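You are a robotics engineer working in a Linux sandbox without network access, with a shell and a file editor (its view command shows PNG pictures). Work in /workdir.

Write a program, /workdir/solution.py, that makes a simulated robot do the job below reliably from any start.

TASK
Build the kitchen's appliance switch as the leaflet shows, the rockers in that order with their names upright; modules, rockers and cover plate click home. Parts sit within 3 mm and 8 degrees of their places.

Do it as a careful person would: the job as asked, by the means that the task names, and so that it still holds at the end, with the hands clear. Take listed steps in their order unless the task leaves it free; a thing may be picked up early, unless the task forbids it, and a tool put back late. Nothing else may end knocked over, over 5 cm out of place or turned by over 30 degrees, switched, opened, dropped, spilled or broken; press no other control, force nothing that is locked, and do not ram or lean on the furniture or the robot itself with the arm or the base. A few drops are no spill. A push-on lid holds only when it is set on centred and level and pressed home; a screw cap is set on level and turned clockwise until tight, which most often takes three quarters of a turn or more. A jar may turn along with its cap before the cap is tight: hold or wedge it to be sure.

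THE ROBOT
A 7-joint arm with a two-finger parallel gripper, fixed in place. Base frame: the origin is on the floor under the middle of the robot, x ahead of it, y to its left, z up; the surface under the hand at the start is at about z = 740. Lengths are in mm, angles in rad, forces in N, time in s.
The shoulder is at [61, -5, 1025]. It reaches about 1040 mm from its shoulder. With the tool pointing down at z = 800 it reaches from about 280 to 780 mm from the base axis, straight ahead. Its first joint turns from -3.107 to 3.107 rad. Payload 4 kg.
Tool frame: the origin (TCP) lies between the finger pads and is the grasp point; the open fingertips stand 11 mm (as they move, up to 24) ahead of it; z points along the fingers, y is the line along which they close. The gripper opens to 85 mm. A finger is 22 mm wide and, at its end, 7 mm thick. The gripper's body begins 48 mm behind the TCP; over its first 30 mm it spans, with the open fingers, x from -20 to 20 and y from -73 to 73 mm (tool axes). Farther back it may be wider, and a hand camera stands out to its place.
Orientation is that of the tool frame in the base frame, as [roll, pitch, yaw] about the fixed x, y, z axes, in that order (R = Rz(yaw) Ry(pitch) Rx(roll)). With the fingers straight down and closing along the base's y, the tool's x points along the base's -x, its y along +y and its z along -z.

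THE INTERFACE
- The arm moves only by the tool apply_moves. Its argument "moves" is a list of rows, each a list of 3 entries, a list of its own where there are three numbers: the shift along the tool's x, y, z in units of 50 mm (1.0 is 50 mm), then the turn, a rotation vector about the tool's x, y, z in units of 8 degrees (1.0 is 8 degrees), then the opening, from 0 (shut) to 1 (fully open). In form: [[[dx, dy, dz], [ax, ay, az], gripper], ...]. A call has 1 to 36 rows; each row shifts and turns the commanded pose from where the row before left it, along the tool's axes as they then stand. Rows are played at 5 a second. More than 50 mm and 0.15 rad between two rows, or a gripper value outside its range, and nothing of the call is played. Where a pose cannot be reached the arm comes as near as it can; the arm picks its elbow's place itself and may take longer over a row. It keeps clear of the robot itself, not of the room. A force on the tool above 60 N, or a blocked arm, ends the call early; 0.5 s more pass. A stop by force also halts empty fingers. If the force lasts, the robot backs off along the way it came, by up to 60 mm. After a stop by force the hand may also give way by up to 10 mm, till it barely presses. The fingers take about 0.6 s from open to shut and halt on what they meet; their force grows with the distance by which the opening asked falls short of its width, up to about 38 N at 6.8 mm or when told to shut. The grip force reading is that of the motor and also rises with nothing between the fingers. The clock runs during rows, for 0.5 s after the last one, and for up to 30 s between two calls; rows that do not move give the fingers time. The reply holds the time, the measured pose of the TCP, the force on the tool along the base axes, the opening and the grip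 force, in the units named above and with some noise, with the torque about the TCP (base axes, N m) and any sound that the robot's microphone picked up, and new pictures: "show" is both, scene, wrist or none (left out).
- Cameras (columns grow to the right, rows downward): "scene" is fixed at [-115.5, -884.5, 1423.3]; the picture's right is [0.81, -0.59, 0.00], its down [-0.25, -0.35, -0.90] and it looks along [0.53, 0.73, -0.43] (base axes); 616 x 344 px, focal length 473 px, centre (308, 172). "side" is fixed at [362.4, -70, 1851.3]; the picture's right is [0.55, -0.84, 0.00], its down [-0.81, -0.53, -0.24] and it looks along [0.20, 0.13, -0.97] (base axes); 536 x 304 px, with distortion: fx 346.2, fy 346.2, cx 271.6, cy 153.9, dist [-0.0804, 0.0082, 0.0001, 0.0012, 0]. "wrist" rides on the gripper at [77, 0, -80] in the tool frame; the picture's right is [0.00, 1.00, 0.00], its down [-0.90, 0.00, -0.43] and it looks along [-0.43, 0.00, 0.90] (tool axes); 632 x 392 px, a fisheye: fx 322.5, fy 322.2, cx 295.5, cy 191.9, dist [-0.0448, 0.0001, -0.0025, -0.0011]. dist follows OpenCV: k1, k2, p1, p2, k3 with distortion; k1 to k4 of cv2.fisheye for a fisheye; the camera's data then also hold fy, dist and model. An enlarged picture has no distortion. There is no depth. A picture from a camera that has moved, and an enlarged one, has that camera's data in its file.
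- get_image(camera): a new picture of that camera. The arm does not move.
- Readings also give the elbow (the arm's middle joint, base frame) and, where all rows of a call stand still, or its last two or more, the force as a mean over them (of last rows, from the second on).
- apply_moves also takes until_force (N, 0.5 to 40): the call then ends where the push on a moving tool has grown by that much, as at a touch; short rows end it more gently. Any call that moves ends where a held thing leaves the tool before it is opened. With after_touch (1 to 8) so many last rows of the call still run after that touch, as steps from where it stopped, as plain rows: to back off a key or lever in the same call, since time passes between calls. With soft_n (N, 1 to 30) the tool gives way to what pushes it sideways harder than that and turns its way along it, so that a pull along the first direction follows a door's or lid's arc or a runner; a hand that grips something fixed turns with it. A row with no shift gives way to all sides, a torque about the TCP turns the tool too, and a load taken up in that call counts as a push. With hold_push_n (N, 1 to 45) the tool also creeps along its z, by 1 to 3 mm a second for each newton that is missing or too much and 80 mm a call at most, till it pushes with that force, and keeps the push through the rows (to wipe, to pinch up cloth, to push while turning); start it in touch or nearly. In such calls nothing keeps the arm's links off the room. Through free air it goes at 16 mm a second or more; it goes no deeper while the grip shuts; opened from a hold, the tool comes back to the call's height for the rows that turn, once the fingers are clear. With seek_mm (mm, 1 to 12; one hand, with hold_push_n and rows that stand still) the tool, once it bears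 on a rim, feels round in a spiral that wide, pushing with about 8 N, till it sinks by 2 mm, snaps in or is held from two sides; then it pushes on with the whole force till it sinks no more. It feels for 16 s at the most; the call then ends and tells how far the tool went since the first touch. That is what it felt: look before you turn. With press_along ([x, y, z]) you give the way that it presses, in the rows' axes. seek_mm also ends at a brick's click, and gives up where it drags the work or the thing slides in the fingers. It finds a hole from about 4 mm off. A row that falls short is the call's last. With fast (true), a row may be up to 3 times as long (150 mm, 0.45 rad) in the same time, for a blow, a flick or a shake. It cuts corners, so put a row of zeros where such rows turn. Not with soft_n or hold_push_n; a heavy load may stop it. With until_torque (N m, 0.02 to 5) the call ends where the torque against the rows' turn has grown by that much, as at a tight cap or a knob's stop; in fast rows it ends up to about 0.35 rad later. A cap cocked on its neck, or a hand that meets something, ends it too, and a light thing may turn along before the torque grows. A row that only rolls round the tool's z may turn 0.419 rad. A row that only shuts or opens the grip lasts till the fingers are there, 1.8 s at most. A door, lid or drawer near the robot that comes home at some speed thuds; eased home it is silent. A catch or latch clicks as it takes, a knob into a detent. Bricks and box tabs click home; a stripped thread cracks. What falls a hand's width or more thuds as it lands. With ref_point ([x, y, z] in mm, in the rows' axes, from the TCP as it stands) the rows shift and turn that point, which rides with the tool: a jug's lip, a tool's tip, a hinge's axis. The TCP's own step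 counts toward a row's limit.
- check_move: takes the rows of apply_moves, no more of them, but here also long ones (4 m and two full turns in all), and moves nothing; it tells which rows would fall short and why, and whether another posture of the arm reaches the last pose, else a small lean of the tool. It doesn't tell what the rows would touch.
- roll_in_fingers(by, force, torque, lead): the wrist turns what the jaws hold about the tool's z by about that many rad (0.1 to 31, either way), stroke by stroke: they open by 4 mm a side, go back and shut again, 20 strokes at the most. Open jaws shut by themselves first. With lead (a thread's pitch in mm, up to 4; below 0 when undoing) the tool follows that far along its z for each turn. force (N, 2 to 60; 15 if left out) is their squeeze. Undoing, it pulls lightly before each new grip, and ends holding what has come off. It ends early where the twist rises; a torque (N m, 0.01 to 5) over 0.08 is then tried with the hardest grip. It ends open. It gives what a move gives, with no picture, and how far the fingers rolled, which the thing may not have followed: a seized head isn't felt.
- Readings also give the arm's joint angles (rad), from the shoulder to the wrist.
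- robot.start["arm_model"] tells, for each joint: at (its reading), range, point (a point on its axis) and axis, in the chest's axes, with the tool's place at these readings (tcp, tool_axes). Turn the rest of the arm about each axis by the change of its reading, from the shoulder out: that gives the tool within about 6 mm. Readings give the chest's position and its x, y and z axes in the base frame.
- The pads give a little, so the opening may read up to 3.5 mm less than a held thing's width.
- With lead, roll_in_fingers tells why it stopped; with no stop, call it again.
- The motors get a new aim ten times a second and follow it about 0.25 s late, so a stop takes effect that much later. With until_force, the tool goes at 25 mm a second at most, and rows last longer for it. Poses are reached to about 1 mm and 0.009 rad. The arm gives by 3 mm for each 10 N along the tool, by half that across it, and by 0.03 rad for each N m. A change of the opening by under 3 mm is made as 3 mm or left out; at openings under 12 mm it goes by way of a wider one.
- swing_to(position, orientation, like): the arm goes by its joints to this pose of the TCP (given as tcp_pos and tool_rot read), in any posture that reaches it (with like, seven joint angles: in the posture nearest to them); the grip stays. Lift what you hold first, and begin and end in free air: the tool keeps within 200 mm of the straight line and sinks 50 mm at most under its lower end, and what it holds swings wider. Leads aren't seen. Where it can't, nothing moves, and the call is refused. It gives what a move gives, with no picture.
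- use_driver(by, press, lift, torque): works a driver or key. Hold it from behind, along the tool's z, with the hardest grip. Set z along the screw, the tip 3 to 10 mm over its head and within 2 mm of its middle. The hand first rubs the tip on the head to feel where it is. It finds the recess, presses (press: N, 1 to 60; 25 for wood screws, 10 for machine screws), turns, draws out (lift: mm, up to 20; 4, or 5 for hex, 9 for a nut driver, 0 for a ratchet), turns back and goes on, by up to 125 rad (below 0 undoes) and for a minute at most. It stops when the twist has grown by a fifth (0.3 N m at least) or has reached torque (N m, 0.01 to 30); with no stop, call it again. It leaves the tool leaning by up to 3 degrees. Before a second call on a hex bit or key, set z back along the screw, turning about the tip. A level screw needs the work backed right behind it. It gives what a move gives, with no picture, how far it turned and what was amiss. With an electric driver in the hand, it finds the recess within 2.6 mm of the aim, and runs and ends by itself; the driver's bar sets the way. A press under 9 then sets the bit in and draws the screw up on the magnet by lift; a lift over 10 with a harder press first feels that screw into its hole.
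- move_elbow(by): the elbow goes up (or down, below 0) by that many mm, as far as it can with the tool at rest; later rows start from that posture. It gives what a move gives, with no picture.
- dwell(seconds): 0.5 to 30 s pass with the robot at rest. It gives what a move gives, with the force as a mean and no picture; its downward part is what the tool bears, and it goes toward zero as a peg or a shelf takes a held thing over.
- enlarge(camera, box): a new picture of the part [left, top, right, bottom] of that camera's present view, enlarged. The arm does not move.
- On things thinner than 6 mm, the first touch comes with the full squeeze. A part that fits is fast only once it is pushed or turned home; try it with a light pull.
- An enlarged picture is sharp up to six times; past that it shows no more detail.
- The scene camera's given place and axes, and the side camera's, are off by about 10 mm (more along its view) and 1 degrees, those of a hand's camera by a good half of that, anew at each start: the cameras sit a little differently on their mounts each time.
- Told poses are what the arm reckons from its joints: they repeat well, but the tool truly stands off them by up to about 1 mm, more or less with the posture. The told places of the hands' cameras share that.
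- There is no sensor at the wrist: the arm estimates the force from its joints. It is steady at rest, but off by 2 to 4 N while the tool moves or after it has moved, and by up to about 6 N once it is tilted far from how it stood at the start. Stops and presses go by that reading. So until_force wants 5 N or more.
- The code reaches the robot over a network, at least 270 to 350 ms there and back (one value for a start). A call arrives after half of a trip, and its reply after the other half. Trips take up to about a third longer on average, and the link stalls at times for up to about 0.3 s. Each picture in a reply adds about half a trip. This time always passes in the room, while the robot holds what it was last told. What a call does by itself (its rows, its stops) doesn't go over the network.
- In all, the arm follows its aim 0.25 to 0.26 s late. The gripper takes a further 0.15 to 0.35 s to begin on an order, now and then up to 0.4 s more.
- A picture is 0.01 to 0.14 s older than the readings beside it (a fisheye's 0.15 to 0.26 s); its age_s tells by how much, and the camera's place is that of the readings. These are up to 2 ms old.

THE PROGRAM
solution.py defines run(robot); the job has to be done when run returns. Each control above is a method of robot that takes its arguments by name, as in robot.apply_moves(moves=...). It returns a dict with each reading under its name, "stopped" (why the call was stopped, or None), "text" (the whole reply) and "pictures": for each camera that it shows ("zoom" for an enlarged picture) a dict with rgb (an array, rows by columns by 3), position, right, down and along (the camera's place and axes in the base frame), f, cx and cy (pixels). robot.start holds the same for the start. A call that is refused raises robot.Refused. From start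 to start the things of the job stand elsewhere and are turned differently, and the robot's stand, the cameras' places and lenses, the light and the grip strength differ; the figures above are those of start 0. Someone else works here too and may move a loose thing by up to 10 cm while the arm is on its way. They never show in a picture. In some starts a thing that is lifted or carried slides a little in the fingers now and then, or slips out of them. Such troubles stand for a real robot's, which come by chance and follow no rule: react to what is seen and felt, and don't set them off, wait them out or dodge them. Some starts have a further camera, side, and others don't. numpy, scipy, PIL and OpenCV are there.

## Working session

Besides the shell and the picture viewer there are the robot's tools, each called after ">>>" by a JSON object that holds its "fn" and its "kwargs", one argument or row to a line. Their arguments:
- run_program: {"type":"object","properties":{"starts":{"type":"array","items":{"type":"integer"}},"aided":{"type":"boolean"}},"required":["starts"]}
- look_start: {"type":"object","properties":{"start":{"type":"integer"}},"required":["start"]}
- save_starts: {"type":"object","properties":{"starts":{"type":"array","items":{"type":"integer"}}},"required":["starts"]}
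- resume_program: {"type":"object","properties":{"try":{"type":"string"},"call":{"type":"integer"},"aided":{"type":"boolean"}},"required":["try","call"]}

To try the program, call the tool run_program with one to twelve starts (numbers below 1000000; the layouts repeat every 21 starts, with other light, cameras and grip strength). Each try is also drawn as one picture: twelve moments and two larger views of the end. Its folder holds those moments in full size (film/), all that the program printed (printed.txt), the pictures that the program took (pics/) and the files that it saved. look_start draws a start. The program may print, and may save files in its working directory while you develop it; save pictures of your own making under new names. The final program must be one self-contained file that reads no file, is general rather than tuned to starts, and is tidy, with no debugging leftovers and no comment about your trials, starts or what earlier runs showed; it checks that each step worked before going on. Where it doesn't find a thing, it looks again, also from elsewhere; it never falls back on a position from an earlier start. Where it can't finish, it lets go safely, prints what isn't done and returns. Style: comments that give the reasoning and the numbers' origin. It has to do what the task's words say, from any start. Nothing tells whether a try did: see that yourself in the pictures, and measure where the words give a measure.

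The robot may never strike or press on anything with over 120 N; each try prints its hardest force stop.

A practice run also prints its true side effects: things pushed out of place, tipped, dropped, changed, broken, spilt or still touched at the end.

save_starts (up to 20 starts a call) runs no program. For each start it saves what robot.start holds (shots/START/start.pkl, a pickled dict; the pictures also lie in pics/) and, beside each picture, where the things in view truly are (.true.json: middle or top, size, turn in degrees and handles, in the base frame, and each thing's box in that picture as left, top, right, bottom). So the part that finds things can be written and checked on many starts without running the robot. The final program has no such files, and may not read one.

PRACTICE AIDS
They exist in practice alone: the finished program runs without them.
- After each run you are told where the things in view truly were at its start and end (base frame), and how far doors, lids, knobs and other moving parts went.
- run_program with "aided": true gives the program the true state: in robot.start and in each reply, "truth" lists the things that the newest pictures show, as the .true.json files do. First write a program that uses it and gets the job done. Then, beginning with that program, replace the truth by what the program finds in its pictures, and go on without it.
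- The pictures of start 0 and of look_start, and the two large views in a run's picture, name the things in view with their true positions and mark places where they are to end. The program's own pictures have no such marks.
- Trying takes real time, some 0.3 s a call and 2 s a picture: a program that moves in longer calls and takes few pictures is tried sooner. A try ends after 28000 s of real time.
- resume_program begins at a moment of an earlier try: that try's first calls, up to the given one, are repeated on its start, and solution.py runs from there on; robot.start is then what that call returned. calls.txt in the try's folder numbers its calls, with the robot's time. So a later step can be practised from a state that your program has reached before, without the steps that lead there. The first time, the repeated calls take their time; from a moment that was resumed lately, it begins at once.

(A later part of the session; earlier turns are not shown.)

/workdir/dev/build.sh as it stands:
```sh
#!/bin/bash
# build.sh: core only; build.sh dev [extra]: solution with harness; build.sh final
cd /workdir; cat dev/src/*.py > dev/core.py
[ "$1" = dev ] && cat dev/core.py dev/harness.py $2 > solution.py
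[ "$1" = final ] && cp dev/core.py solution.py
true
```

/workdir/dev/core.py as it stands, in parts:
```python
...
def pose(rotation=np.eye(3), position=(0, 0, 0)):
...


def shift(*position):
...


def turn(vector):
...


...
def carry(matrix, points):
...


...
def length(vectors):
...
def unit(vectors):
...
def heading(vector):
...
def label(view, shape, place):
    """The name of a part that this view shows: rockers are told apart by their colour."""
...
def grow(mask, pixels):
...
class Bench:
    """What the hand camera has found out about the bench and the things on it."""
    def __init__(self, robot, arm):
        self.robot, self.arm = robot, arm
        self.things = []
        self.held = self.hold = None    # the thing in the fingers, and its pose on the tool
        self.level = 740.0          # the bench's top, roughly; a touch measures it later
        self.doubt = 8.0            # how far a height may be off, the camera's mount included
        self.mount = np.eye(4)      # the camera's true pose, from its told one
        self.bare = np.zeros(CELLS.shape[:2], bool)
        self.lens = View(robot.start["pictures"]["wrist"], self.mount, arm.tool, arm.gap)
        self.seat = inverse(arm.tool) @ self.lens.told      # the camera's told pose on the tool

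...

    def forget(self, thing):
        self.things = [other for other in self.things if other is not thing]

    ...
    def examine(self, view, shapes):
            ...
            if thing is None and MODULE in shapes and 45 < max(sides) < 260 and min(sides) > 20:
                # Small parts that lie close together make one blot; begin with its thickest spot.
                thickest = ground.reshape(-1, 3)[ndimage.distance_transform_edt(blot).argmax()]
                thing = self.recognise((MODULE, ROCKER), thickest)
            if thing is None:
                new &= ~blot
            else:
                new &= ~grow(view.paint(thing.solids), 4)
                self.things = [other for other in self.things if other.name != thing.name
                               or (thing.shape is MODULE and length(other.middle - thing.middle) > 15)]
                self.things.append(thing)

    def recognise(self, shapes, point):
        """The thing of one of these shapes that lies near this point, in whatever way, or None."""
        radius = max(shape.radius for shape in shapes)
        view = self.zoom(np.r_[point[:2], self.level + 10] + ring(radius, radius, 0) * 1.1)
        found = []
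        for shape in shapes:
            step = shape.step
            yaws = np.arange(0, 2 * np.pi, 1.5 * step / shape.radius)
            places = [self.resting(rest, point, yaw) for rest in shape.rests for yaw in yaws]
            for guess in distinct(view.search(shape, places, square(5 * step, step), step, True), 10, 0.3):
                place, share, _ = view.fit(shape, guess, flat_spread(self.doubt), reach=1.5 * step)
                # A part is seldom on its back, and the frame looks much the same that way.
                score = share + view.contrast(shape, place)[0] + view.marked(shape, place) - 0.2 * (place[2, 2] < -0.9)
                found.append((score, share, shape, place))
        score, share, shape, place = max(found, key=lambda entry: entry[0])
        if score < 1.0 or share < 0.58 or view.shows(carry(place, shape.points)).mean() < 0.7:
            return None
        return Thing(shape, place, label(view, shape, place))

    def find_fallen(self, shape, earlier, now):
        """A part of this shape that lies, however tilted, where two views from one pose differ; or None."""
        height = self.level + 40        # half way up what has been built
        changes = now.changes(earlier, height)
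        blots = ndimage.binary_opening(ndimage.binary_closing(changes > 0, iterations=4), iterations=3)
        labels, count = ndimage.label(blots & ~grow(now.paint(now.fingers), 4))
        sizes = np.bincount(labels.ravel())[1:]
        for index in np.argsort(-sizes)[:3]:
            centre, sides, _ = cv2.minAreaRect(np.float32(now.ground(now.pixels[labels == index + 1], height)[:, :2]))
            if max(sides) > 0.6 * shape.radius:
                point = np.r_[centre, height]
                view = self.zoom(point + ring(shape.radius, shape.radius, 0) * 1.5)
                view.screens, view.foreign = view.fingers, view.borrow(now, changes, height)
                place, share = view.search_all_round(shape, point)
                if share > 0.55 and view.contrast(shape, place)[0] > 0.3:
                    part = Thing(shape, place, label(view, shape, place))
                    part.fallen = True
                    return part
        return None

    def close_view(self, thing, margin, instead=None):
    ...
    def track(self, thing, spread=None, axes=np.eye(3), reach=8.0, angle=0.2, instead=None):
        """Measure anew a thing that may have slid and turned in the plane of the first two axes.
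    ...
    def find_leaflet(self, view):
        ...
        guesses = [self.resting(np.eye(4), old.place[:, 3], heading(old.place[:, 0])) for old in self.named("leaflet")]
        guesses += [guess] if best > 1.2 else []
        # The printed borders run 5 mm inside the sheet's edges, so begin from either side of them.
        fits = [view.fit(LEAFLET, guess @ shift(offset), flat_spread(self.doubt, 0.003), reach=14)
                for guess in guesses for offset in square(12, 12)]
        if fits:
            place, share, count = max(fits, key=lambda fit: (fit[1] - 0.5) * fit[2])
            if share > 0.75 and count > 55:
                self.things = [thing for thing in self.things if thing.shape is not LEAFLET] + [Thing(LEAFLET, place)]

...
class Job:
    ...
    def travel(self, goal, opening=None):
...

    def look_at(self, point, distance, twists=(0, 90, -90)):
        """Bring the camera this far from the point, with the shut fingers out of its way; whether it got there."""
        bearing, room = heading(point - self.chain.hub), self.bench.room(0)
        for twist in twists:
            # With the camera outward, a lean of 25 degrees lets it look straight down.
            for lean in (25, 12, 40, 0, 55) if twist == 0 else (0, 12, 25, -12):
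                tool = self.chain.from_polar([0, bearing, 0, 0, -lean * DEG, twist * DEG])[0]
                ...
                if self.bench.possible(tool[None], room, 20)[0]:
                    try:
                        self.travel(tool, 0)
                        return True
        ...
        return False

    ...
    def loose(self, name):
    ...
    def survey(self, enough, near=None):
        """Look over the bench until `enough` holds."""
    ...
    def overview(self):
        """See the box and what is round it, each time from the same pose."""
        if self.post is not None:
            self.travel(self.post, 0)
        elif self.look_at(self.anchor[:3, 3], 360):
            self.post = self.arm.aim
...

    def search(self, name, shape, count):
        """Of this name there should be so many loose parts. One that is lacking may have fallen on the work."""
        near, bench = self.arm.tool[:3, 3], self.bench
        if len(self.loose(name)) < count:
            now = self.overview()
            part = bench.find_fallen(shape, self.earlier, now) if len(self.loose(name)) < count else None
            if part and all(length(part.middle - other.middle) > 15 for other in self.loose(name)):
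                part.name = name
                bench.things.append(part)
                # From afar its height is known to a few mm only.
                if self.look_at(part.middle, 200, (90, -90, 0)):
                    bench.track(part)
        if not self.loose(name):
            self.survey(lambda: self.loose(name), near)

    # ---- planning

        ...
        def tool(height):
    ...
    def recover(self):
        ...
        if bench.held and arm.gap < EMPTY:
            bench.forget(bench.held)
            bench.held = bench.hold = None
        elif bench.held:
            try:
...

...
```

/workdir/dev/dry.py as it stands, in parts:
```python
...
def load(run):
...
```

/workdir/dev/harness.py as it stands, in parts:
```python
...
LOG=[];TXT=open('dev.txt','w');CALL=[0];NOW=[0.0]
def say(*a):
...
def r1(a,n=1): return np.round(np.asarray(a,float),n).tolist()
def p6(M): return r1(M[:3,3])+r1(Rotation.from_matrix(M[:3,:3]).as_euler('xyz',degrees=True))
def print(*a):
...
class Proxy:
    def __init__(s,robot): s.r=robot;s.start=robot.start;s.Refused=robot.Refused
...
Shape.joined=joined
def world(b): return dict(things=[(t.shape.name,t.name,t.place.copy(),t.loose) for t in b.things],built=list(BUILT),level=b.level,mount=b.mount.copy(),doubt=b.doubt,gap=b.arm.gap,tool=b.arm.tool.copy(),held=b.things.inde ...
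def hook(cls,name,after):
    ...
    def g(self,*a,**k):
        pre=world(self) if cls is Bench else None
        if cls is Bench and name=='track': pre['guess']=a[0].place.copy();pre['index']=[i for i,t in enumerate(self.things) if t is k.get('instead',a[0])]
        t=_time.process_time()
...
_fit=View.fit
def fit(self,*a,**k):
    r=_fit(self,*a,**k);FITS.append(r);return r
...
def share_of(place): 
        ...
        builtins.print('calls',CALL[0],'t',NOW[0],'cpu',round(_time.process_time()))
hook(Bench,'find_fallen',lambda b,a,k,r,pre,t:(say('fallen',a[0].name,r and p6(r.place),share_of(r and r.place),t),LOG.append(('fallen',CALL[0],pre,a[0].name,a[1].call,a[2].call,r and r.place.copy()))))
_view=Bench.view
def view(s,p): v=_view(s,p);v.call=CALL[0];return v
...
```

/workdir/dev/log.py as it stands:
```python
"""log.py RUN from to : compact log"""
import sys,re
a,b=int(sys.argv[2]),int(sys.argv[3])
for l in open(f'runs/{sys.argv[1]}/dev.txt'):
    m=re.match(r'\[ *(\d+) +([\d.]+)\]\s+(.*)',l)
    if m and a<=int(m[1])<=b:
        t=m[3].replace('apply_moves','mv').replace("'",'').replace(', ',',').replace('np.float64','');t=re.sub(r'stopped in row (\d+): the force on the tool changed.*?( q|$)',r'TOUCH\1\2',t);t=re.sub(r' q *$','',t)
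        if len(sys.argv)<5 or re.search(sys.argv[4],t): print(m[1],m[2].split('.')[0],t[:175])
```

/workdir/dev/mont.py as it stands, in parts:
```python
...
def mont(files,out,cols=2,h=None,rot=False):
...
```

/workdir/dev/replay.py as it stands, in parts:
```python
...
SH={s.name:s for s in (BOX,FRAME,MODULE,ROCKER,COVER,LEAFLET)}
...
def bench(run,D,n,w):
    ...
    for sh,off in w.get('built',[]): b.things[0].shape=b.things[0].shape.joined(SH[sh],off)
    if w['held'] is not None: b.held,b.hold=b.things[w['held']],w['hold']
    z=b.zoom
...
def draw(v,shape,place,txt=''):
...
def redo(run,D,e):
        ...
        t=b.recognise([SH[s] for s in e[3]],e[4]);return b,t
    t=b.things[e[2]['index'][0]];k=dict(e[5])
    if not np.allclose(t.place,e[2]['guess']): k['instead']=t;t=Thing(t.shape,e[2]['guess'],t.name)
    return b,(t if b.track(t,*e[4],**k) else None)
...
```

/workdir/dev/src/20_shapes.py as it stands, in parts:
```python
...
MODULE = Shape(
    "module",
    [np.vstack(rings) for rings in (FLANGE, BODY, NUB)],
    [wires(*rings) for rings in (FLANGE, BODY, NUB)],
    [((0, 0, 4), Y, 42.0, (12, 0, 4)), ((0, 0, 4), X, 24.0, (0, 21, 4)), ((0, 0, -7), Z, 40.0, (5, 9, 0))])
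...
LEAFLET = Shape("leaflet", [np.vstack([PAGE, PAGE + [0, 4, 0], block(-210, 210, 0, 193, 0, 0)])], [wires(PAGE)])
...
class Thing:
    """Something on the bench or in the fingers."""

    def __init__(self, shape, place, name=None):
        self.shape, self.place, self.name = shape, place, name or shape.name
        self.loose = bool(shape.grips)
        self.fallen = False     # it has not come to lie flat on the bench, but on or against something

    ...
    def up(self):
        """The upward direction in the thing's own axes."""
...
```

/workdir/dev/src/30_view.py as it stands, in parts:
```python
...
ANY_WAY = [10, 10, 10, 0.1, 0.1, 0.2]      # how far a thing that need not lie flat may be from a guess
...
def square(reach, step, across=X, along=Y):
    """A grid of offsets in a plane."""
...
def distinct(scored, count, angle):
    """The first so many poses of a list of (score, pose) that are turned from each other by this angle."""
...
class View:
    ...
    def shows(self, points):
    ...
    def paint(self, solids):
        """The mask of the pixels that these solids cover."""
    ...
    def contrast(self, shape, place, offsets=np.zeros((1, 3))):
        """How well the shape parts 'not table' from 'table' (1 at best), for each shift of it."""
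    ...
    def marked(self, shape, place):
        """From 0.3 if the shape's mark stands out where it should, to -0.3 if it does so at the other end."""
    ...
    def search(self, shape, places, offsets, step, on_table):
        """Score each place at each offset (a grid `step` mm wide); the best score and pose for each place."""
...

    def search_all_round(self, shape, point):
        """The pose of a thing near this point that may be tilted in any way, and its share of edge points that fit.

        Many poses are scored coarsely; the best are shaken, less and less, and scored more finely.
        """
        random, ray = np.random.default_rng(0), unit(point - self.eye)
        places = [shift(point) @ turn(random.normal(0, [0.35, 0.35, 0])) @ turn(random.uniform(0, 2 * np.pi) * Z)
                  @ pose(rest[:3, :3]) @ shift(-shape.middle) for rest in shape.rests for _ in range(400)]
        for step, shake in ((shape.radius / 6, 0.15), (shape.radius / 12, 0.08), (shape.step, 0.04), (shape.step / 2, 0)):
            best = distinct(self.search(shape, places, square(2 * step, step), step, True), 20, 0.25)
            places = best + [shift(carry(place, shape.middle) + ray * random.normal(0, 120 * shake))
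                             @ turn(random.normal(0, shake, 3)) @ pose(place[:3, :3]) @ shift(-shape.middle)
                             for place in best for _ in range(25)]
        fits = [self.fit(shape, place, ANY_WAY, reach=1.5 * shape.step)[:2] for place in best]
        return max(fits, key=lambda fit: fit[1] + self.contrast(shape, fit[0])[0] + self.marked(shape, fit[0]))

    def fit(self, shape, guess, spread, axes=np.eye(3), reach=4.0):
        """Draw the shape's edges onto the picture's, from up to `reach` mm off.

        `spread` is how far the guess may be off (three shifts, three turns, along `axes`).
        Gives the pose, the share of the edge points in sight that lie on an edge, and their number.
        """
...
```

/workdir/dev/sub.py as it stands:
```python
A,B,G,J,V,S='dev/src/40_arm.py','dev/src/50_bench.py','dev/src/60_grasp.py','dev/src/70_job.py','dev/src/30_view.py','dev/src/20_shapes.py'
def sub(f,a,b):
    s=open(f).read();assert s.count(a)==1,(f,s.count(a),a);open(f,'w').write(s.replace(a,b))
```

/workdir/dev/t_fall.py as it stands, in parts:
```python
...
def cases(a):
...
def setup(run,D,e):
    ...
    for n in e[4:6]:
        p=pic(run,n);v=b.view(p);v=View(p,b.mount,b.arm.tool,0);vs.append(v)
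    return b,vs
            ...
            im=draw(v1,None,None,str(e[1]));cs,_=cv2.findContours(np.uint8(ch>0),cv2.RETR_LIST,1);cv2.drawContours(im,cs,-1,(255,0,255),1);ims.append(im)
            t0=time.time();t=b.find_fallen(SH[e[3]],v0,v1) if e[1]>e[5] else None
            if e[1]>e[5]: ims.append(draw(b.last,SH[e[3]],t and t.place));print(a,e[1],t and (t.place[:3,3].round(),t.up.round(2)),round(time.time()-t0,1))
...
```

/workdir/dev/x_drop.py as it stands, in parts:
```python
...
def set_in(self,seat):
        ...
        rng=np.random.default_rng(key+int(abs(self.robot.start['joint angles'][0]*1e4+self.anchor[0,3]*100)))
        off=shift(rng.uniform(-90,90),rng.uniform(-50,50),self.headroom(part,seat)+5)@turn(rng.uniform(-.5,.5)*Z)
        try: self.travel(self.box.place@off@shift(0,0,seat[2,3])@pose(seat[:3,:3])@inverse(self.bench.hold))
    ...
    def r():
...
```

View /workdir/dev/a.png

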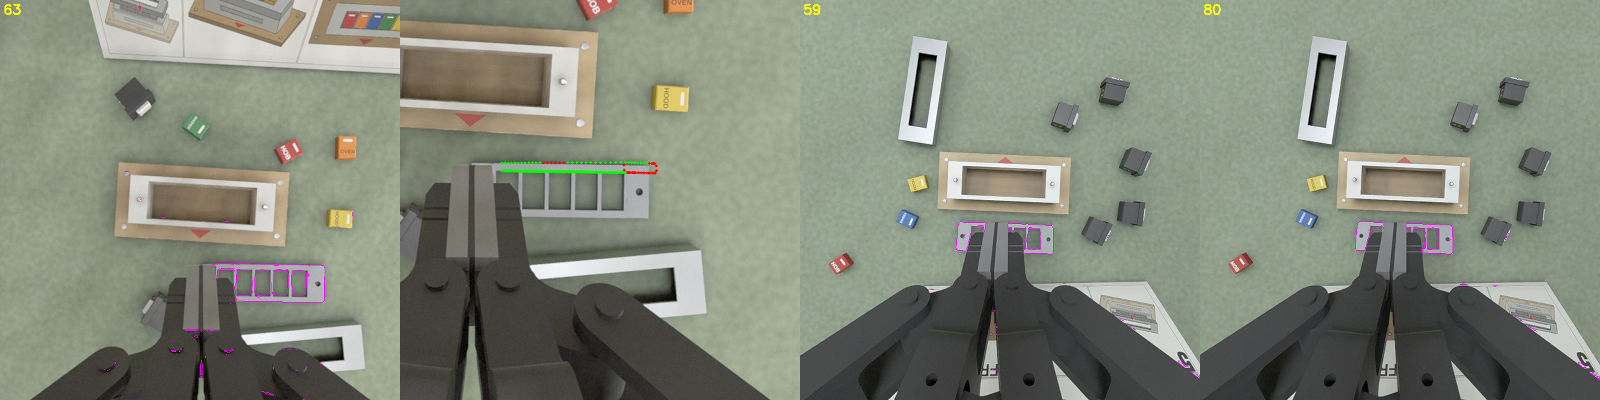

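```bash
cd /workdir && python3 - <<'E'
import sys;sys.path.insert(0,'dev')
from sub import *
sub(J,'''    def look_at(self, point, distance, twists=(0, 90, -90)):
        """Bring the camera this far from the point, with the shut fingers out of its way; whether it got there."""
        bearing, room = heading(point - self.chain.hub), self.bench.room(0)
''','''    def look_at(self, point, distance, twists=(0, 90, -90), gap=0):
        """Bring the camera this far from the point; whether it got there.

        Shut fingers hide the least, open ones leave the middle of the picture free.
        """
        bearing, room = heading(point - self.chain.hub), self.bench.room(gap)
''')
sub(J,'self.travel(tool, 0)','self.travel(tool, gap)')
sub(J,'self.travel(self.post, 0)','self.travel(self.post, 85)')
sub(J,'self.look_at(self.anchor[:3, 3], 360):','self.look_at(self.anchor[:3, 3], 360, gap=85):')
sub(J,'''        near, bench = self.arm.tool[:3, 3], self.bench
        if len(self.loose(name)) < count:
            now = self.overview()
            part = bench.find_fallen(shape, self.earlier, now) if len(self.loose(name)) < count else None
            if part and all(length(part.middle - other.middle) > 15 for other in self.loose(name)):
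                part.name = name
                bench.things.append(part)
                # From afar its height is known to a few mm only.
                if self.look_at(part.middle, 200, (90, -90, 0)):
                    bench.track(part)
        if not self.loose(name):
            self.survey(lambda: self.loose(name), near)
''','''        near, bench = self.arm.tool[:3, 3], self.bench
        bench.lacking = shape
        now = self.overview() if len(self.loose(name)) < count else None
        if len(self.loose(name)) < count:
            bench.find_fallen(shape, self.earlier, now)
        if not self.loose(name):
            self.survey(lambda: self.loose(name), near)
        bench.lacking = None
        # From afar the height of a fallen part is known to a few mm only.
        for part in self.loose(name):
            if part.fallen and self.look_at(part.middle, 130 + shape.radius, (90, -90, 0), 85):
                if not bench.track(part, reach=12):
                    bench.forget(part)
''')
sub(J,'''            bench.forget(bench.held)
            bench.held = bench.hold = None
        elif''','''            bench.forget(bench.held)
            bench.lacking, bench.held, bench.hold = bench.held.shape, None, None
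        elif''')
sub(B,'''        self.level = 740.0 ''','''        self.lacking = None         # the shape of a part that has got lost and need not lie flat
        self.level = 740.0 ''')
sub(B,'''    def forget(self, thing):''','''    def learn(self, thing):
        """Note a thing, in place of an earlier sighting of it."""
        self.things = [other for other in self.things if other.name != thing.name
                       or (thing.shape is MODULE and length(other.middle - thing.middle) > 15)] + [thing]

    def forget(self, thing):''')
sub(B,'''                self.things = [other for other in self.things if other.name != thing.name
                               or (thing.shape is MODULE and length(other.middle - thing.middle) > 15)]
                self.things.append(thing)
''','''                self.learn(thing)
''')
sub(B,'''                self.things = [thing for thing in self.things if thing.shape is not LEAFLET] + [Thing(LEAFLET, place)]''','''                self.learn(Thing(LEAFLET, place))''')
sub(B,'''        if score < 1.0 or share < 0.58 or view.shows(carry(place, shape.points)).mean() < 0.7:
            return None
        return Thing(shape, place, label(view, shape, place))
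''','''        if self.lacking in shapes and share < 0.75:
            part = self.tilted(view, self.lacking, np.r_[point[:2], self.level + 15], max(0.58, share + 0.08))
            if part:
                return part
        if score < 1.0 or share < 0.58 or view.shows(carry(place, shape.points)).mean() < 0.7:
            return None
        return Thing(shape, place, label(view, shape, place))

    def tilted(self, view, shape, point, least):
        """The part of this shape that lies near the point at any tilt, if more than `least` of its edges fit."""
        place, share = view.search_all_round(shape, point)
        points = carry(place, shape.points)
        if (share < least or view.contrast(shape, place)[0] < 0.3 or view.shows(points).mean() < 0.7
                or points[:, 2].min() < self.level - 10):
            return None
        return Thing(shape, place, label(view, shape, place), fallen=True)
''')
sub(B,'''        """A part of this shape that lies, however tilted, where two views from one pose differ; or None."""''','''        """Look for a part of this shape where two views from one pose differ."""''')
sub(B,'''                place, share = view.search_all_round(shape, point)
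                if share > 0.55 and view.contrast(shape, place)[0] > 0.3:
                    part = Thing(shape, place, label(view, shape, place))
                    part.fallen = True
                    return part
        return None
''','''                part = self.tilted(view, shape, point, 0.55)
                if part:
                    return self.learn(part)
''')
sub(B,'''        labels, count = ndimage.label(blots & ~grow(now.paint(now.fingers), 4))
''','''        others = [corners for thing in self.things if thing.loose for corners in thing.solids]
        labels, _ = ndimage.label(blots & ~grow(now.paint(now.fingers + others), 4))
''')
sub(S,'''    def __init__(self, shape, place, name=None):''','''    def __init__(self, shape, place, name=None, fallen=False):''')
sub(S,'''        self.fallen = False     # it has not come to lie flat on the bench, but on or against something''','''        self.fallen = fallen    # it does not lie flat on the bench, but on or against something''')
s=open('dev/harness.py').read();i=s.index("hook(Bench,'find_fallen'");k=s.index('_view=Bench.view')
s=s[:i]+'''hook(Bench,'tilted',lambda b,a,k,r,pre,t:say('tilted',a[1].name,r1(a[2],0),r and p6(r.place),share_of(r and r.place),t))
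hook(Bench,'find_fallen',lambda b,a,k,r,pre,t:(say('fallen',len(b.things)-len(pre['things'])),LOG.append(('fallen',CALL[0],pre,a[0].name,a[1].call,a[2].call))))
'''+s[k:]
s=s.replace("pre['guess']=a[0].place.copy();","pre['guess']=a[0].place.copy();pre['fallen']=a[0].fallen;").replace("doubt=b.doubt,","doubt=b.doubt,lacking=b.lacking and b.lacking.name,")
open('dev/harness.py','w').write(s)
sub('dev/replay.py',"    if w['held'] is not None:","    b.lacking=SH.get(w.get('lacking'))\n    if w['held'] is not None:")
sub('dev/replay.py',"k=dict(e[5])\n","k=dict(e[5]);t.fallen=e[2].get('fallen',False)\n")
sub('dev/t_fall.py',"b.arm.tool,0)","b.arm.tool,85)")
sub('dev/t_fall.py',"t=b.find_fallen(SH[e[3]],v0,v1) if e[1]>e[5] else None","e[1]>e[5] and b.find_fallen(SH[e[3]],v0,v1);t=b.things[-1] if b.things[-1].fallen else None")
sub('dev/x_drop.py',"rng.uniform(-50,50)","rng.uniform(-32,32)")
E
dev/build.sh dev dev/x_drop.py; python3 -c "import solution"
```

```text
(no output)
```

>>> {"fn": "run_program", "kwargs": {
  "starts": [26,2]
}}

```text
start 26: the program ran to its end; ended at 689 s after 393 calls; force stops 0; side effects: none; picture: runs/015_start26/film.png
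truly, at the start (base frame, mm): grid frame middle [501.0, 234.0, 744.0], turned -137.0 degrees; switch module middle [516.0, 359.0, 752.0], turned 90.0 degrees; switch module middle [451.0, 78.0, 752.0], turned -121.0 degrees; switch module middle [822.0, 353.0, 752.0], turned -26.0 degrees; switch module middle [735.0, 127.0, 752.0], turned 45.0 degrees; switch module middle [684.0, 384.0, 752.0], turned -88.0 degrees; red hob rocker middle [679.0, -83.0, 746.0], turned -149.0 degrees; orange oven rocker middle [688.0, -160.0, 746.0], turned -87.0 degrees; blue fridge rocker middle [712.0, -286.0, 746.0], turned 152.0 degrees; green washer rocker middle [705.0, 44.0, 746.0], turned 148.0 degrees; yellow hood rocker middle [592.0, -158.0, 746.0], turned -180.0 degrees; steel cover plate middle [413.0, -106.0, 750.0], turned 99.0 degrees
truly, at the end (base frame, mm): grid frame middle [574.0, 95.0, 796.0], turned -74.0 degrees; switch module middle [516.0, 359.0, 752.0], turned 90.0 degrees; switch module middle [519.0, 240.0, 760.0], turned 120.0 degrees; switch module middle [822.0, 353.0, 752.0], turned -26.0 degrees; switch module middle [735.0, 127.0, 752.0], turned 45.0 degrees; switch module middle [684.0, 384.0, 752.0], turned -88.0 degrees; red hob rocker middle [679.0, -83.0, 746.0], turned -149.0 degrees; orange oven rocker middle [688.0, -160.0, 746.0], turned -87.0 degrees; blue fridge rocker middle [712.0, -286.0, 746.0], turned 152.0 degrees; green washer rocker middle [471.0, 305.0, 746.0], turned -105.0 degrees; yellow hood rocker middle [592.0, -158.0, 746.0], turned -180.0 degrees; steel cover plate middle [521.0, -240.0, 750.0], turned 100.0 degrees
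[58 130s] Trying again: test drop of frame.
[172 335s] Trying again: the fingers did not close on the green rocker.
[285 522s] Trying again: the frame will not stand where it can be taken.
[393 688s] Trying again: the frame will not stand where it can be taken.
[393 688s] stopped
calls 393 t 688.4 cpu 153

start 2: the program ran to its end; ended at 1282 s after 644 calls; force stops 0; side effects: none; picture: runs/015_start2/film.png
truly, at the start (base frame, mm): grid frame middle [95.0, -584.0, 744.0], turned 40.0 degrees; switch module middle [557.0, -602.0, 752.0], turned 28.0 degrees; switch module middle [416.0, -641.0, 752.0], turned 24.0 degrees; switch module middle [355.0, -576.0, 752.0], turned 40.0 degrees; switch module middle [535.0, -695.0, 752.0], turned 126.0 degrees; switch module middle [373.0, -510.0, 752.0], turned 21.0 degrees; red hob rocker middle [634.0, -137.0, 746.0], turned 173.0 degrees; orange oven rocker middle [457.0, -355.0, 746.0], turned -37.0 degrees; blue fridge rocker middle [613.0, -277.0, 746.0], turned 112.0 degrees; green washer rocker middle [696.0, -31.0, 746.0], turned 132.0 degrees; yellow hood rocker middle [646.0, -333.0, 746.0], turned 152.0 degrees; steel cover plate middle [753.0, -450.0, 750.0], turned 129.0 degrees; appliance switch leaflet middle [309.0, -294.0, 873.0], turned 48.0 degrees
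truly, at the end (base frame, mm): grid frame middle [544.0, -446.0, 796.0], turned -135.0 degrees; switch module middle [580.0, -411.0, 794.0], turned -135.0 degrees; switch module middle [544.0, -446.0, 794.0], turned -135.0 degrees; switch module middle [527.0, -464.0, 794.0], turned 45.0 degrees; switch module middle [562.0, -429.0, 794.0], turned -135.0 degrees; switch module middle [509.0, -482.0, 794.0], turned -135.0 degrees; red hob rocker middle [568.0, -531.0, 746.0], turned 139.0 degrees; orange oven rocker middle [429.0, -326.0, 746.0], turned 48.0 degrees; blue fridge rocker middle [613.0, -277.0, 746.0], turned 112.0 degrees; green washer rocker middle [696.0, -31.0, 746.0], turned 132.0 degrees; yellow hood rocker middle [646.0, -333.0, 746.0], turned 152.0 degrees; steel cover plate middle [754.0, -450.0, 750.0], turned 129.0 degrees; appliance switch leaflet middle [309.0, -294.0, 873.0], turned 48.0 degrees
[53 133s] Trying again: test drop of frame.
[219 477s] Trying again: test drop of module.
[307 646s] Trying again: test drop of module.
[400 811s] Trying again: test drop of module.
[475 953s] Trying again: test drop of module.
[546 1087s] Trying again: test drop of module.
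[556 1106s] Trying again: the module must be taken another way.
[629 1244s] Trying again: test drop of red rocker.
[632 1246s] Trying again: no red rocker can be reached.
[638 1260s] Trying again: no red rocker can be reached.
[644 1273s] Trying again: no red rocker can be reached.
[644 1273s] stopped
calls 644 t 1272.7 cpu 246
```

```bash
cd /workdir && python3 dev/log.py 015_start26 55 72 "fallen|DROP|recog|track|reloc|tilted" | cut -c1-140 | head -7;  python3 dev/log.py 015_start2 52 700 "fallen|DROP|recog|tilted|False" | cut -c1-140 | head -50; python3 dev/log.py 015_start2 60 219 "reloc"  | cut -c1-80 | head -12;  python3 dev/t_fall.py 015_start26:$(grep -m1 "] fallen" runs/015_start26/dev.txt | cut -c2-4 | tr -d ' ') 015_start2
```

```text
58 130 DROP frame [-63.6,-25.7,24.0]
61 131 recognise [module] [563.0,134.0] -> None None 0.51 1.96
62 131 recognise [module,rocker] [572.0,166.0,750.0] -> blue rocker [566.8,180.1,755.0,90.7,-0.3,15.3] 0.65 3.46
63 131 recognise [module] [563.0,134.0] -> None None 0.5 1.95
64 131 recognise [module,rocker] [537.0,158.0,750.0] -> blue rocker [536.4,171.9,755.0,-90.7,-0.2,-164.6] 0.69 3.2
65 131 recognise [module] [565.0,127.0] -> None None 0.51 2.04
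66 131 recognise [module,rocker] [582.0,159.0,750.0] -> None None 0.35 3.7
53 133 DROP frame [44.6,-26.6,24.0]
58 139 tilted frame [623.0,-479.0,755.0] None 0.9 8.26
58 139 recognise [frame,cover] [623.0,-479.0] -> None None None 12.87
59 139 recognise [module,rocker] [581.0,-537.0,750.0] -> None None 0.5 3.42
61 139 tilted frame [608.0,-469.0,780.0] None 0.88 6.9
61 139 fallen 0
64 168 tilted frame [623.0,-480.0,755.0] None 0.91 8.69
64 168 recognise [frame,cover] [623.0,-480.0] -> None None None 13.33
65 168 recognise [module,rocker] [565.0,-524.0,750.0] -> None None 0.57 3.26
66 168 recognise [rocker] [604.0,-481.0] -> None None 0.43 1.62
69 192 tilted frame [622.0,-488.0,755.0] [622.4,-477.2,753.8,-167.0,-0.9,48.9] 0.86 8.07
69 192 recognise [frame,cover] [622.0,-488.0] -> frame [622.4,-477.2,753.8,-167.0,-0.9,48.9] None 12.56
132 318 track frame False moved [0.0,0.0,0.0] [0.0,0.0,0.0] 0.18 0.83
137 327 fallen 0
152 357 recognise [frame,cover] [36.0,-557.0] -> frame [32.9,-556.9,739.1,0.1,0.1,-105.7] 0.83 4.43
219 477 DROP module [-37.8,21.8,43.5]
221 477 tilted module [468.0,-333.0,755.0] [469.0,-322.0,754.0,-178.4,-67.9,12.3] 0.73 5.91
221 477 recognise [module,rocker] [468.0,-333.0] -> module [469.0,-322.0,754.0,-178.4,-67.9,12.3] None 9.45
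226 496 recognise [rocker] [437.0,-332.0] -> orange rocker [431.4,-326.0,740.4,0.1,0.1,-126.5] 0.85 1.9
307 645 DROP module [2.6,0.5,57.0]
313 651 tilted module [531.0,-452.0,780.0] [526.7,-453.7,817.1,-23.9,-68.3,36.5] 0.71 4.44
313 651 fallen 1
400 810 DROP module [0.9,22.3,57.0]
405 815 tilted module [390.0,-360.0,780.0] [392.1,-366.4,765.0,-0.1,-0.2,-46.3] 0.79 4.47
405 815 fallen 1
475 953 DROP module [45.1,27.0,57.0]
477 953 recognise [module,rocker] [441.0,-394.0] -> module [437.2,-399.9,752.1,4.2,-86.8,41.7] 0.83 3.14
546 1086 DROP module [28.7,-21.9,57.0]
551 1091 tilted module [593.0,-736.0,780.0] [604.4,-767.2,749.8,2.2,87.3,-51.0] 0.79 4.16
551 1091 fallen 1
629 1244 DROP red rocker [-16.9,-21.1,22.0]
632 1245 tilted rocker [570.0,-530.0,755.0] [569.3,-530.4,753.0,-179.4,-0.7,-41.1] 0.92 4.09
632 1245 recognise [rocker] [570.0,-530.0] -> red rocker [569.3,-530.4,753.0,-179.4,-0.7,-41.1] None 5.49
634 1245 recognise [rocker] [570.0,-530.0] -> None None 0.91 1.33
637 1260 tilted rocker [570.0,-530.0,755.0] [569.2,-529.5,753.4,176.8,-1.1,-41.7] 0.86 4.05
637 1260 recognise [rocker] [570.0,-530.0] -> red rocker [569.2,-529.5,753.4,176.8,-1.1,-41.7] None 5.4
640 1260 recognise [rocker] [570.0,-530.0] -> None None 0.87 1.34
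643 1272 tilted rocker [570.0,-530.0,755.0] [569.2,-529.6,753.2,176.3,-1.1,-41.8] 0.87 4.09
643 1272 recognise [module,rocker] [570.0,-530.0] -> red rocker [569.2,-529.6,753.2,176.3,-1.1,-41.8] None 6.99
71 210 relocation frame (cost,(1.22),w,28.4,lean,7) 1.22
86 239 relocation frame (cost,(0.23),w,50.0,lean,0) 1.05
101 264 relocation frame (cost,(0.23),w,50.0,lean,0) 0.9
116 287 relocation frame (cost,(1.98),w,28.4,lean,35) 1.8
176 400 relocation module (cost,(1.33),w,40.0,lean,20) 0.41
191 425 relocation module (cost,(1.08),w,42.0,lean,35) 0.22
015_start26:75 75 (array([556.,  91., 771.]), array([ 0.07, -1.  ,  0.06])) 6.3
015_start2 61 None 6.0
015_start2 313 (array([ 527., -454.,  817.]), array([ 0.93, -0.15,  0.34])) 4.1
015_start2 405 (array([ 392., -366.,  765.]), array([ 0., -0.,  1.])) 4.0
015_start2 551 (array([ 604., -767.,  750.]), array([-1.  ,  0.  ,  0.05])) 4.1
```

View /workdir/dev/a.png

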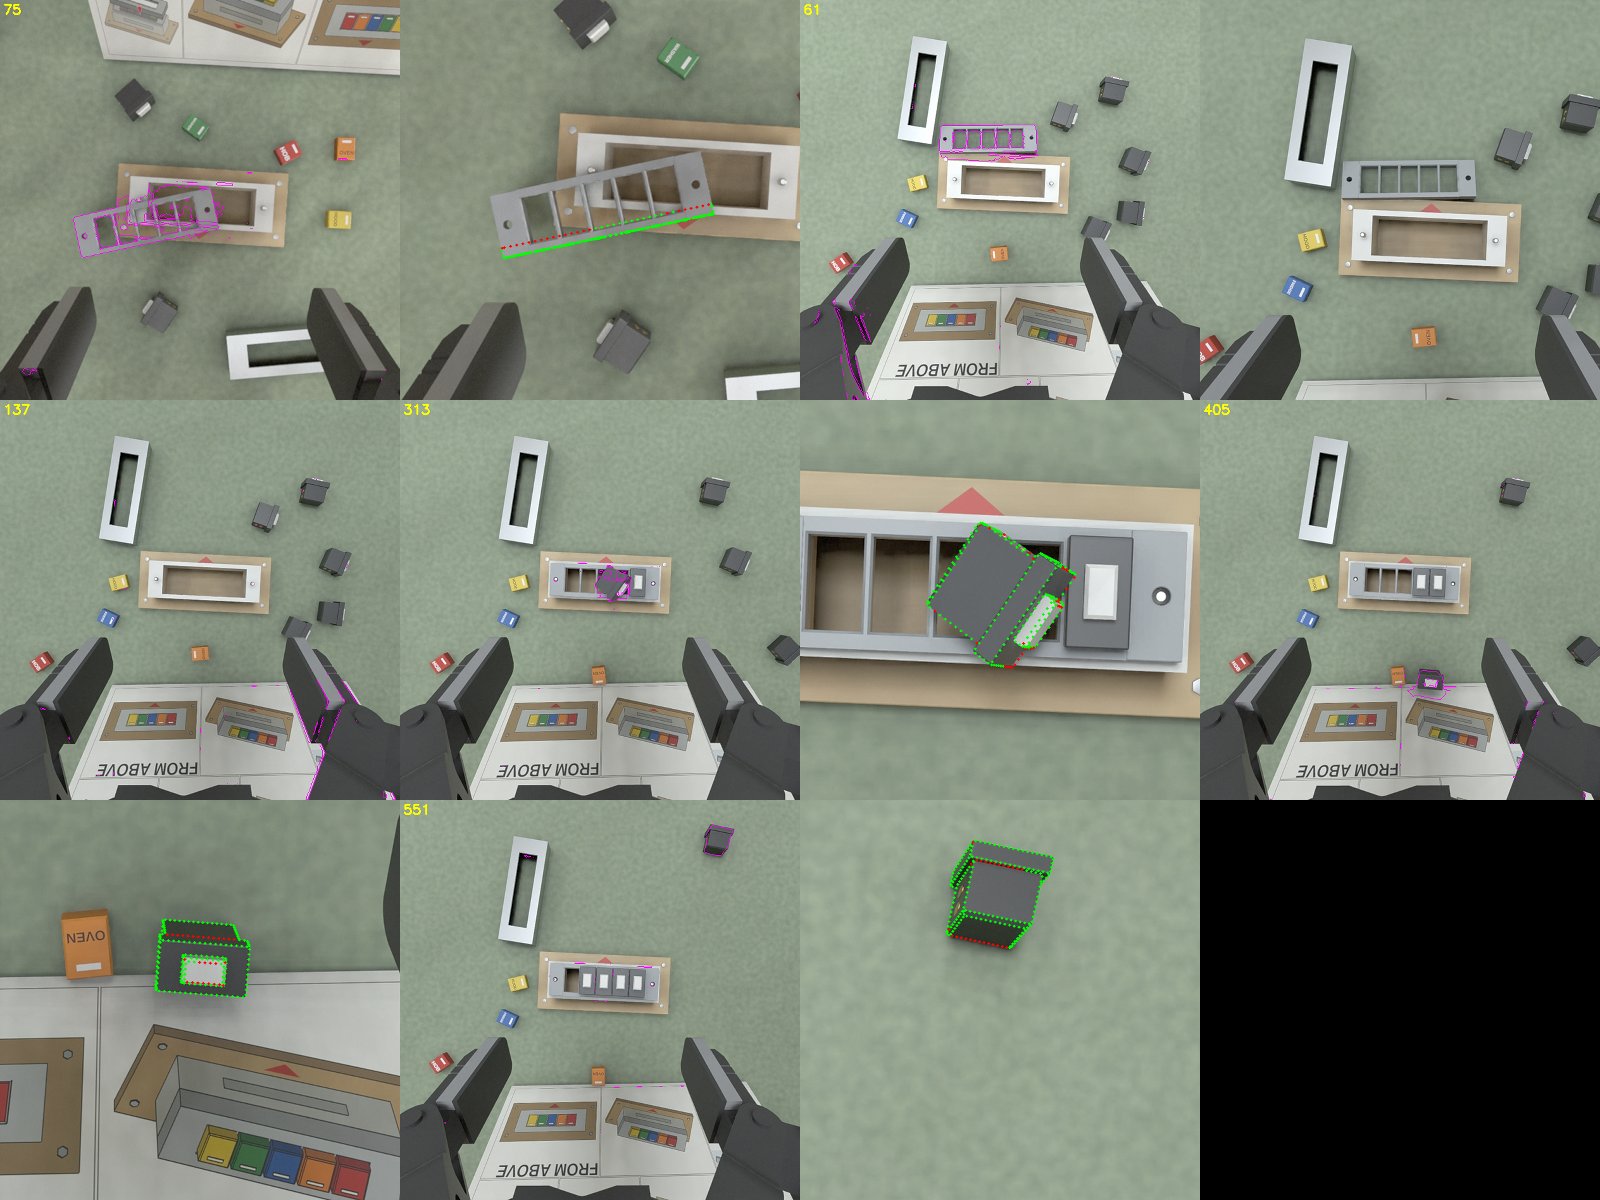

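```bash
cd /workdir && python3 - <<'E'
import sys;sys.path.insert(0,'dev')
from sub import *
s=open(V).read();i=s.index('    def search_all_round');k=s.index('    def fit(self')
s=s[:i]+'''    def search_all_round(self, shape, point):
        """The pose of a thing near this point that may be tilted in any way, and its share of edge points that fit.

        Round each rest many poses are scored coarsely; the best are shaken, less and less, and scored more finely.
        """
        random, ray, fits = np.random.default_rng(0), unit(point - self.eye), []
        for rest in shape.rests:
            places = [shift(point) @ turn(random.normal(0, [0.35, 0.35, 0])) @ turn(random.uniform(0, 2 * np.pi) * Z)
                      @ pose(rest[:3, :3]) @ shift(-shape.middle) for _ in range(400)]
            for step, shake in zip(np.geomspace(shape.radius / 6, shape.step / 2, 4), (0.15, 0.08, 0.04, 0)):
                best = distinct(self.search(shape, places, square(2 * step, step), step, True), 5, 0.25)
                places = best + [shift(carry(place, shape.middle) + ray * random.normal(0, 120 * shake))
                                 @ turn(random.normal(0, shake, 3)) @ pose(place[:3, :3]) @ shift(-shape.middle)
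                                 for place in best for _ in range(30)]
            fits += [self.fit(shape, place, ANY_WAY, reach=1.5 * shape.step) for place in best]
        # Seen edge-on, a flat part would fit any straight line; so the more points fit, the better.
        merits = [(share - 0.6 + (self.contrast(shape, place)[0] + self.marked(shape, place)) / 2) * np.sqrt(count)
                  for place, share, count in fits]
        return fits[np.argmax(merits)][:2]

'''+s[k:]
open(V,'w').write(s)
E
dev/build.sh; cat > /tmp/t.py <<'E'
import pickle,sys,time;sys.path.insert(0,'dev')
from replay import *
import t_fall
ims=[]
def show(b,t,txt,t0): ims.append(draw(b.last,t and t.shape,t and t.place,txt));print(txt,t and (t.name,t.place[:3,3].round(),t.up.round(2),t.fallen),round(time.time()-t0,1))
for a in ('015_start26:75','015_start2:61:313:405'):
    for run,D,e in t_fall.cases(a):
        b,(v0,v1)=t_fall.setup(run,D,e);t0=time.time();b.find_fallen(SH[e[3]],v0,v1);show(b,b.things[-1] if b.things[-1].fallen else None,str(e[1]),t0)
run='runs/015_start2';D=pickle.load(open(run+'/log.pkl','rb'))
for e in D['log']:
    if e[0]=='recognise' and e[1] in(58,221,632,634): t0=time.time();b,t=redo(run,D,e);show(b,t,str(e[1]),t0)
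mont(ims,'dev/a.png',4,330)
E
python3 /tmp/t.py
```

```text
75 ('frame', array([574.,  95., 793.]), array([ 0.  , -0.06,  1.  ]), True) 7.1
61 ('frame', array([ 618., -475.,  748.]), array([-0.01, -0.23,  0.97]), True) 6.9
313 ('module', array([ 527., -454.,  816.]), array([-0.93,  0.17,  0.33]), True) 6.1
405 ('module', array([ 392., -366.,  765.]), array([ 0., -0.,  1.]), True) 6.2
58 ('frame', array([ 619., -475.,  747.]), array([-0.01, -0.23,  0.97]), True) 12.0
221 ('module', array([ 469., -322.,  754.]), array([ 0.93, -0.01, -0.37]), True) 10.9
632 None 7.5
634 None 1.4
```

View /workdir/dev/a.png

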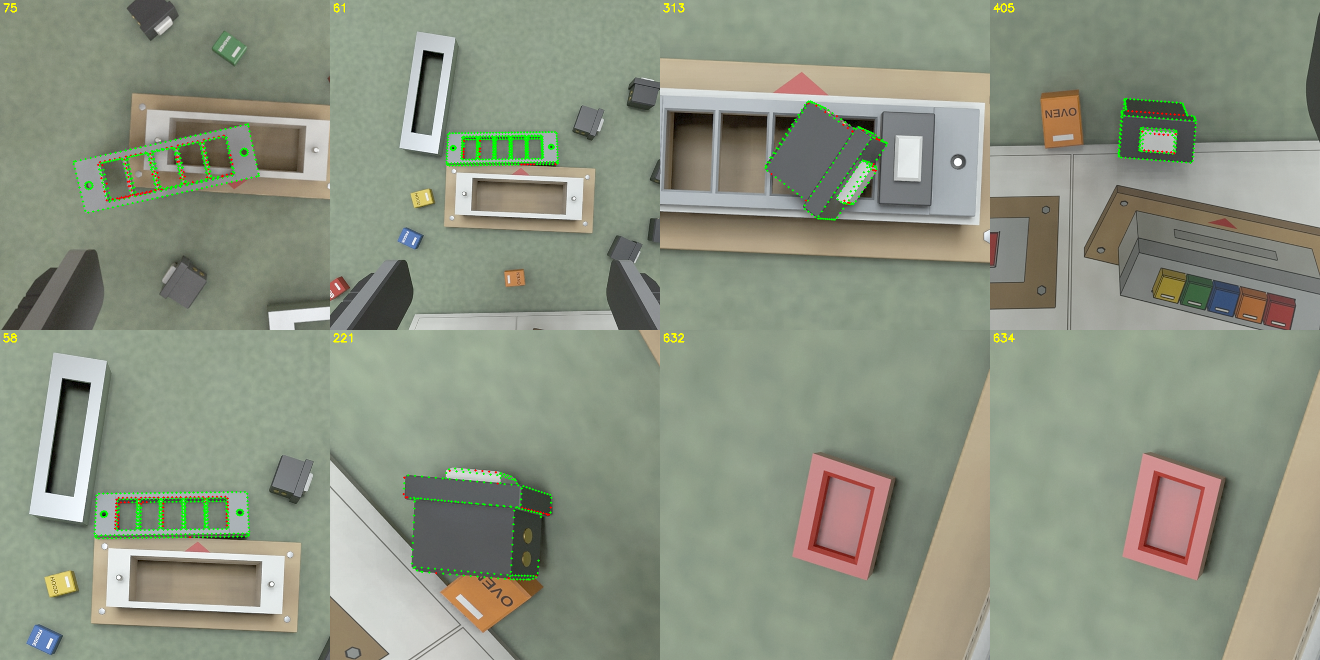

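```bash
cd /workdir && ls dev dev/src && wc -l dev/src/*.py && cat dev/build.sh && cat dev/sub.py && ls
```

```text
dev:
a.png
b.png
build.sh
core.py
dims.pkl
dims.py
dims2.py
dry.py
exp0.py
exp1.py
handov.py
harness.py
ikstudy.py
log.py
meas.py
mont.py
ov.py
ov_scene_0.png
ov_scene_12.png
ov_side_0.png
ov_side_12.png
ov_wrist_0.png
ov_wrist_12.png
pads.py
replay.py
src
sub.py
sweep_exp.py
t_fall.py
t_fg.py
t_hand.py
t_height.py
t_leaf.py
t_lean.py
t_loop.py
t_one.py
t_reach.py
t_slip.py
t_track.py
t_track2.py
t_track3.py
tracks_010_start0.pkl
tracks_010_start1.pkl
v6.py
why.py
x_drop.py
x_survey.py

dev/src:
10_base.py
20_shapes.py
30_view.py
40_arm.py
50_bench.py
60_grasp.py
70_job.py
   97 dev/src/10_base.py
  181 dev/src/20_shapes.py
  248 dev/src/30_view.py
  278 dev/src/40_arm.py
  330 dev/src/50_bench.py
   80 dev/src/60_grasp.py
  515 dev/src/70_job.py
 1729 total
#!/bin/bash
# build.sh: core only; build.sh dev [extra]: solution with harness; build.sh final
cd /workdir; cat dev/src/*.py > dev/core.py
[ "$1" = dev ] && cat dev/core.py dev/harness.py $2 > solution.py
[ "$1" = final ] && cp dev/core.py solution.py
true
A,B,G,J,V,S='dev/src/40_arm.py','dev/src/50_bench.py','dev/src/60_grasp.py','dev/src/70_job.py','dev/src/30_view.py','dev/src/20_shapes.py'
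def sub(f,a,b):
    s=open(f).read();assert s.count(a)==1,(f,s.count(a),a);open(f,'w').write(s.replace(a,b))
dev
dev.txt
pics
runs
shots
solution.py
start0
```

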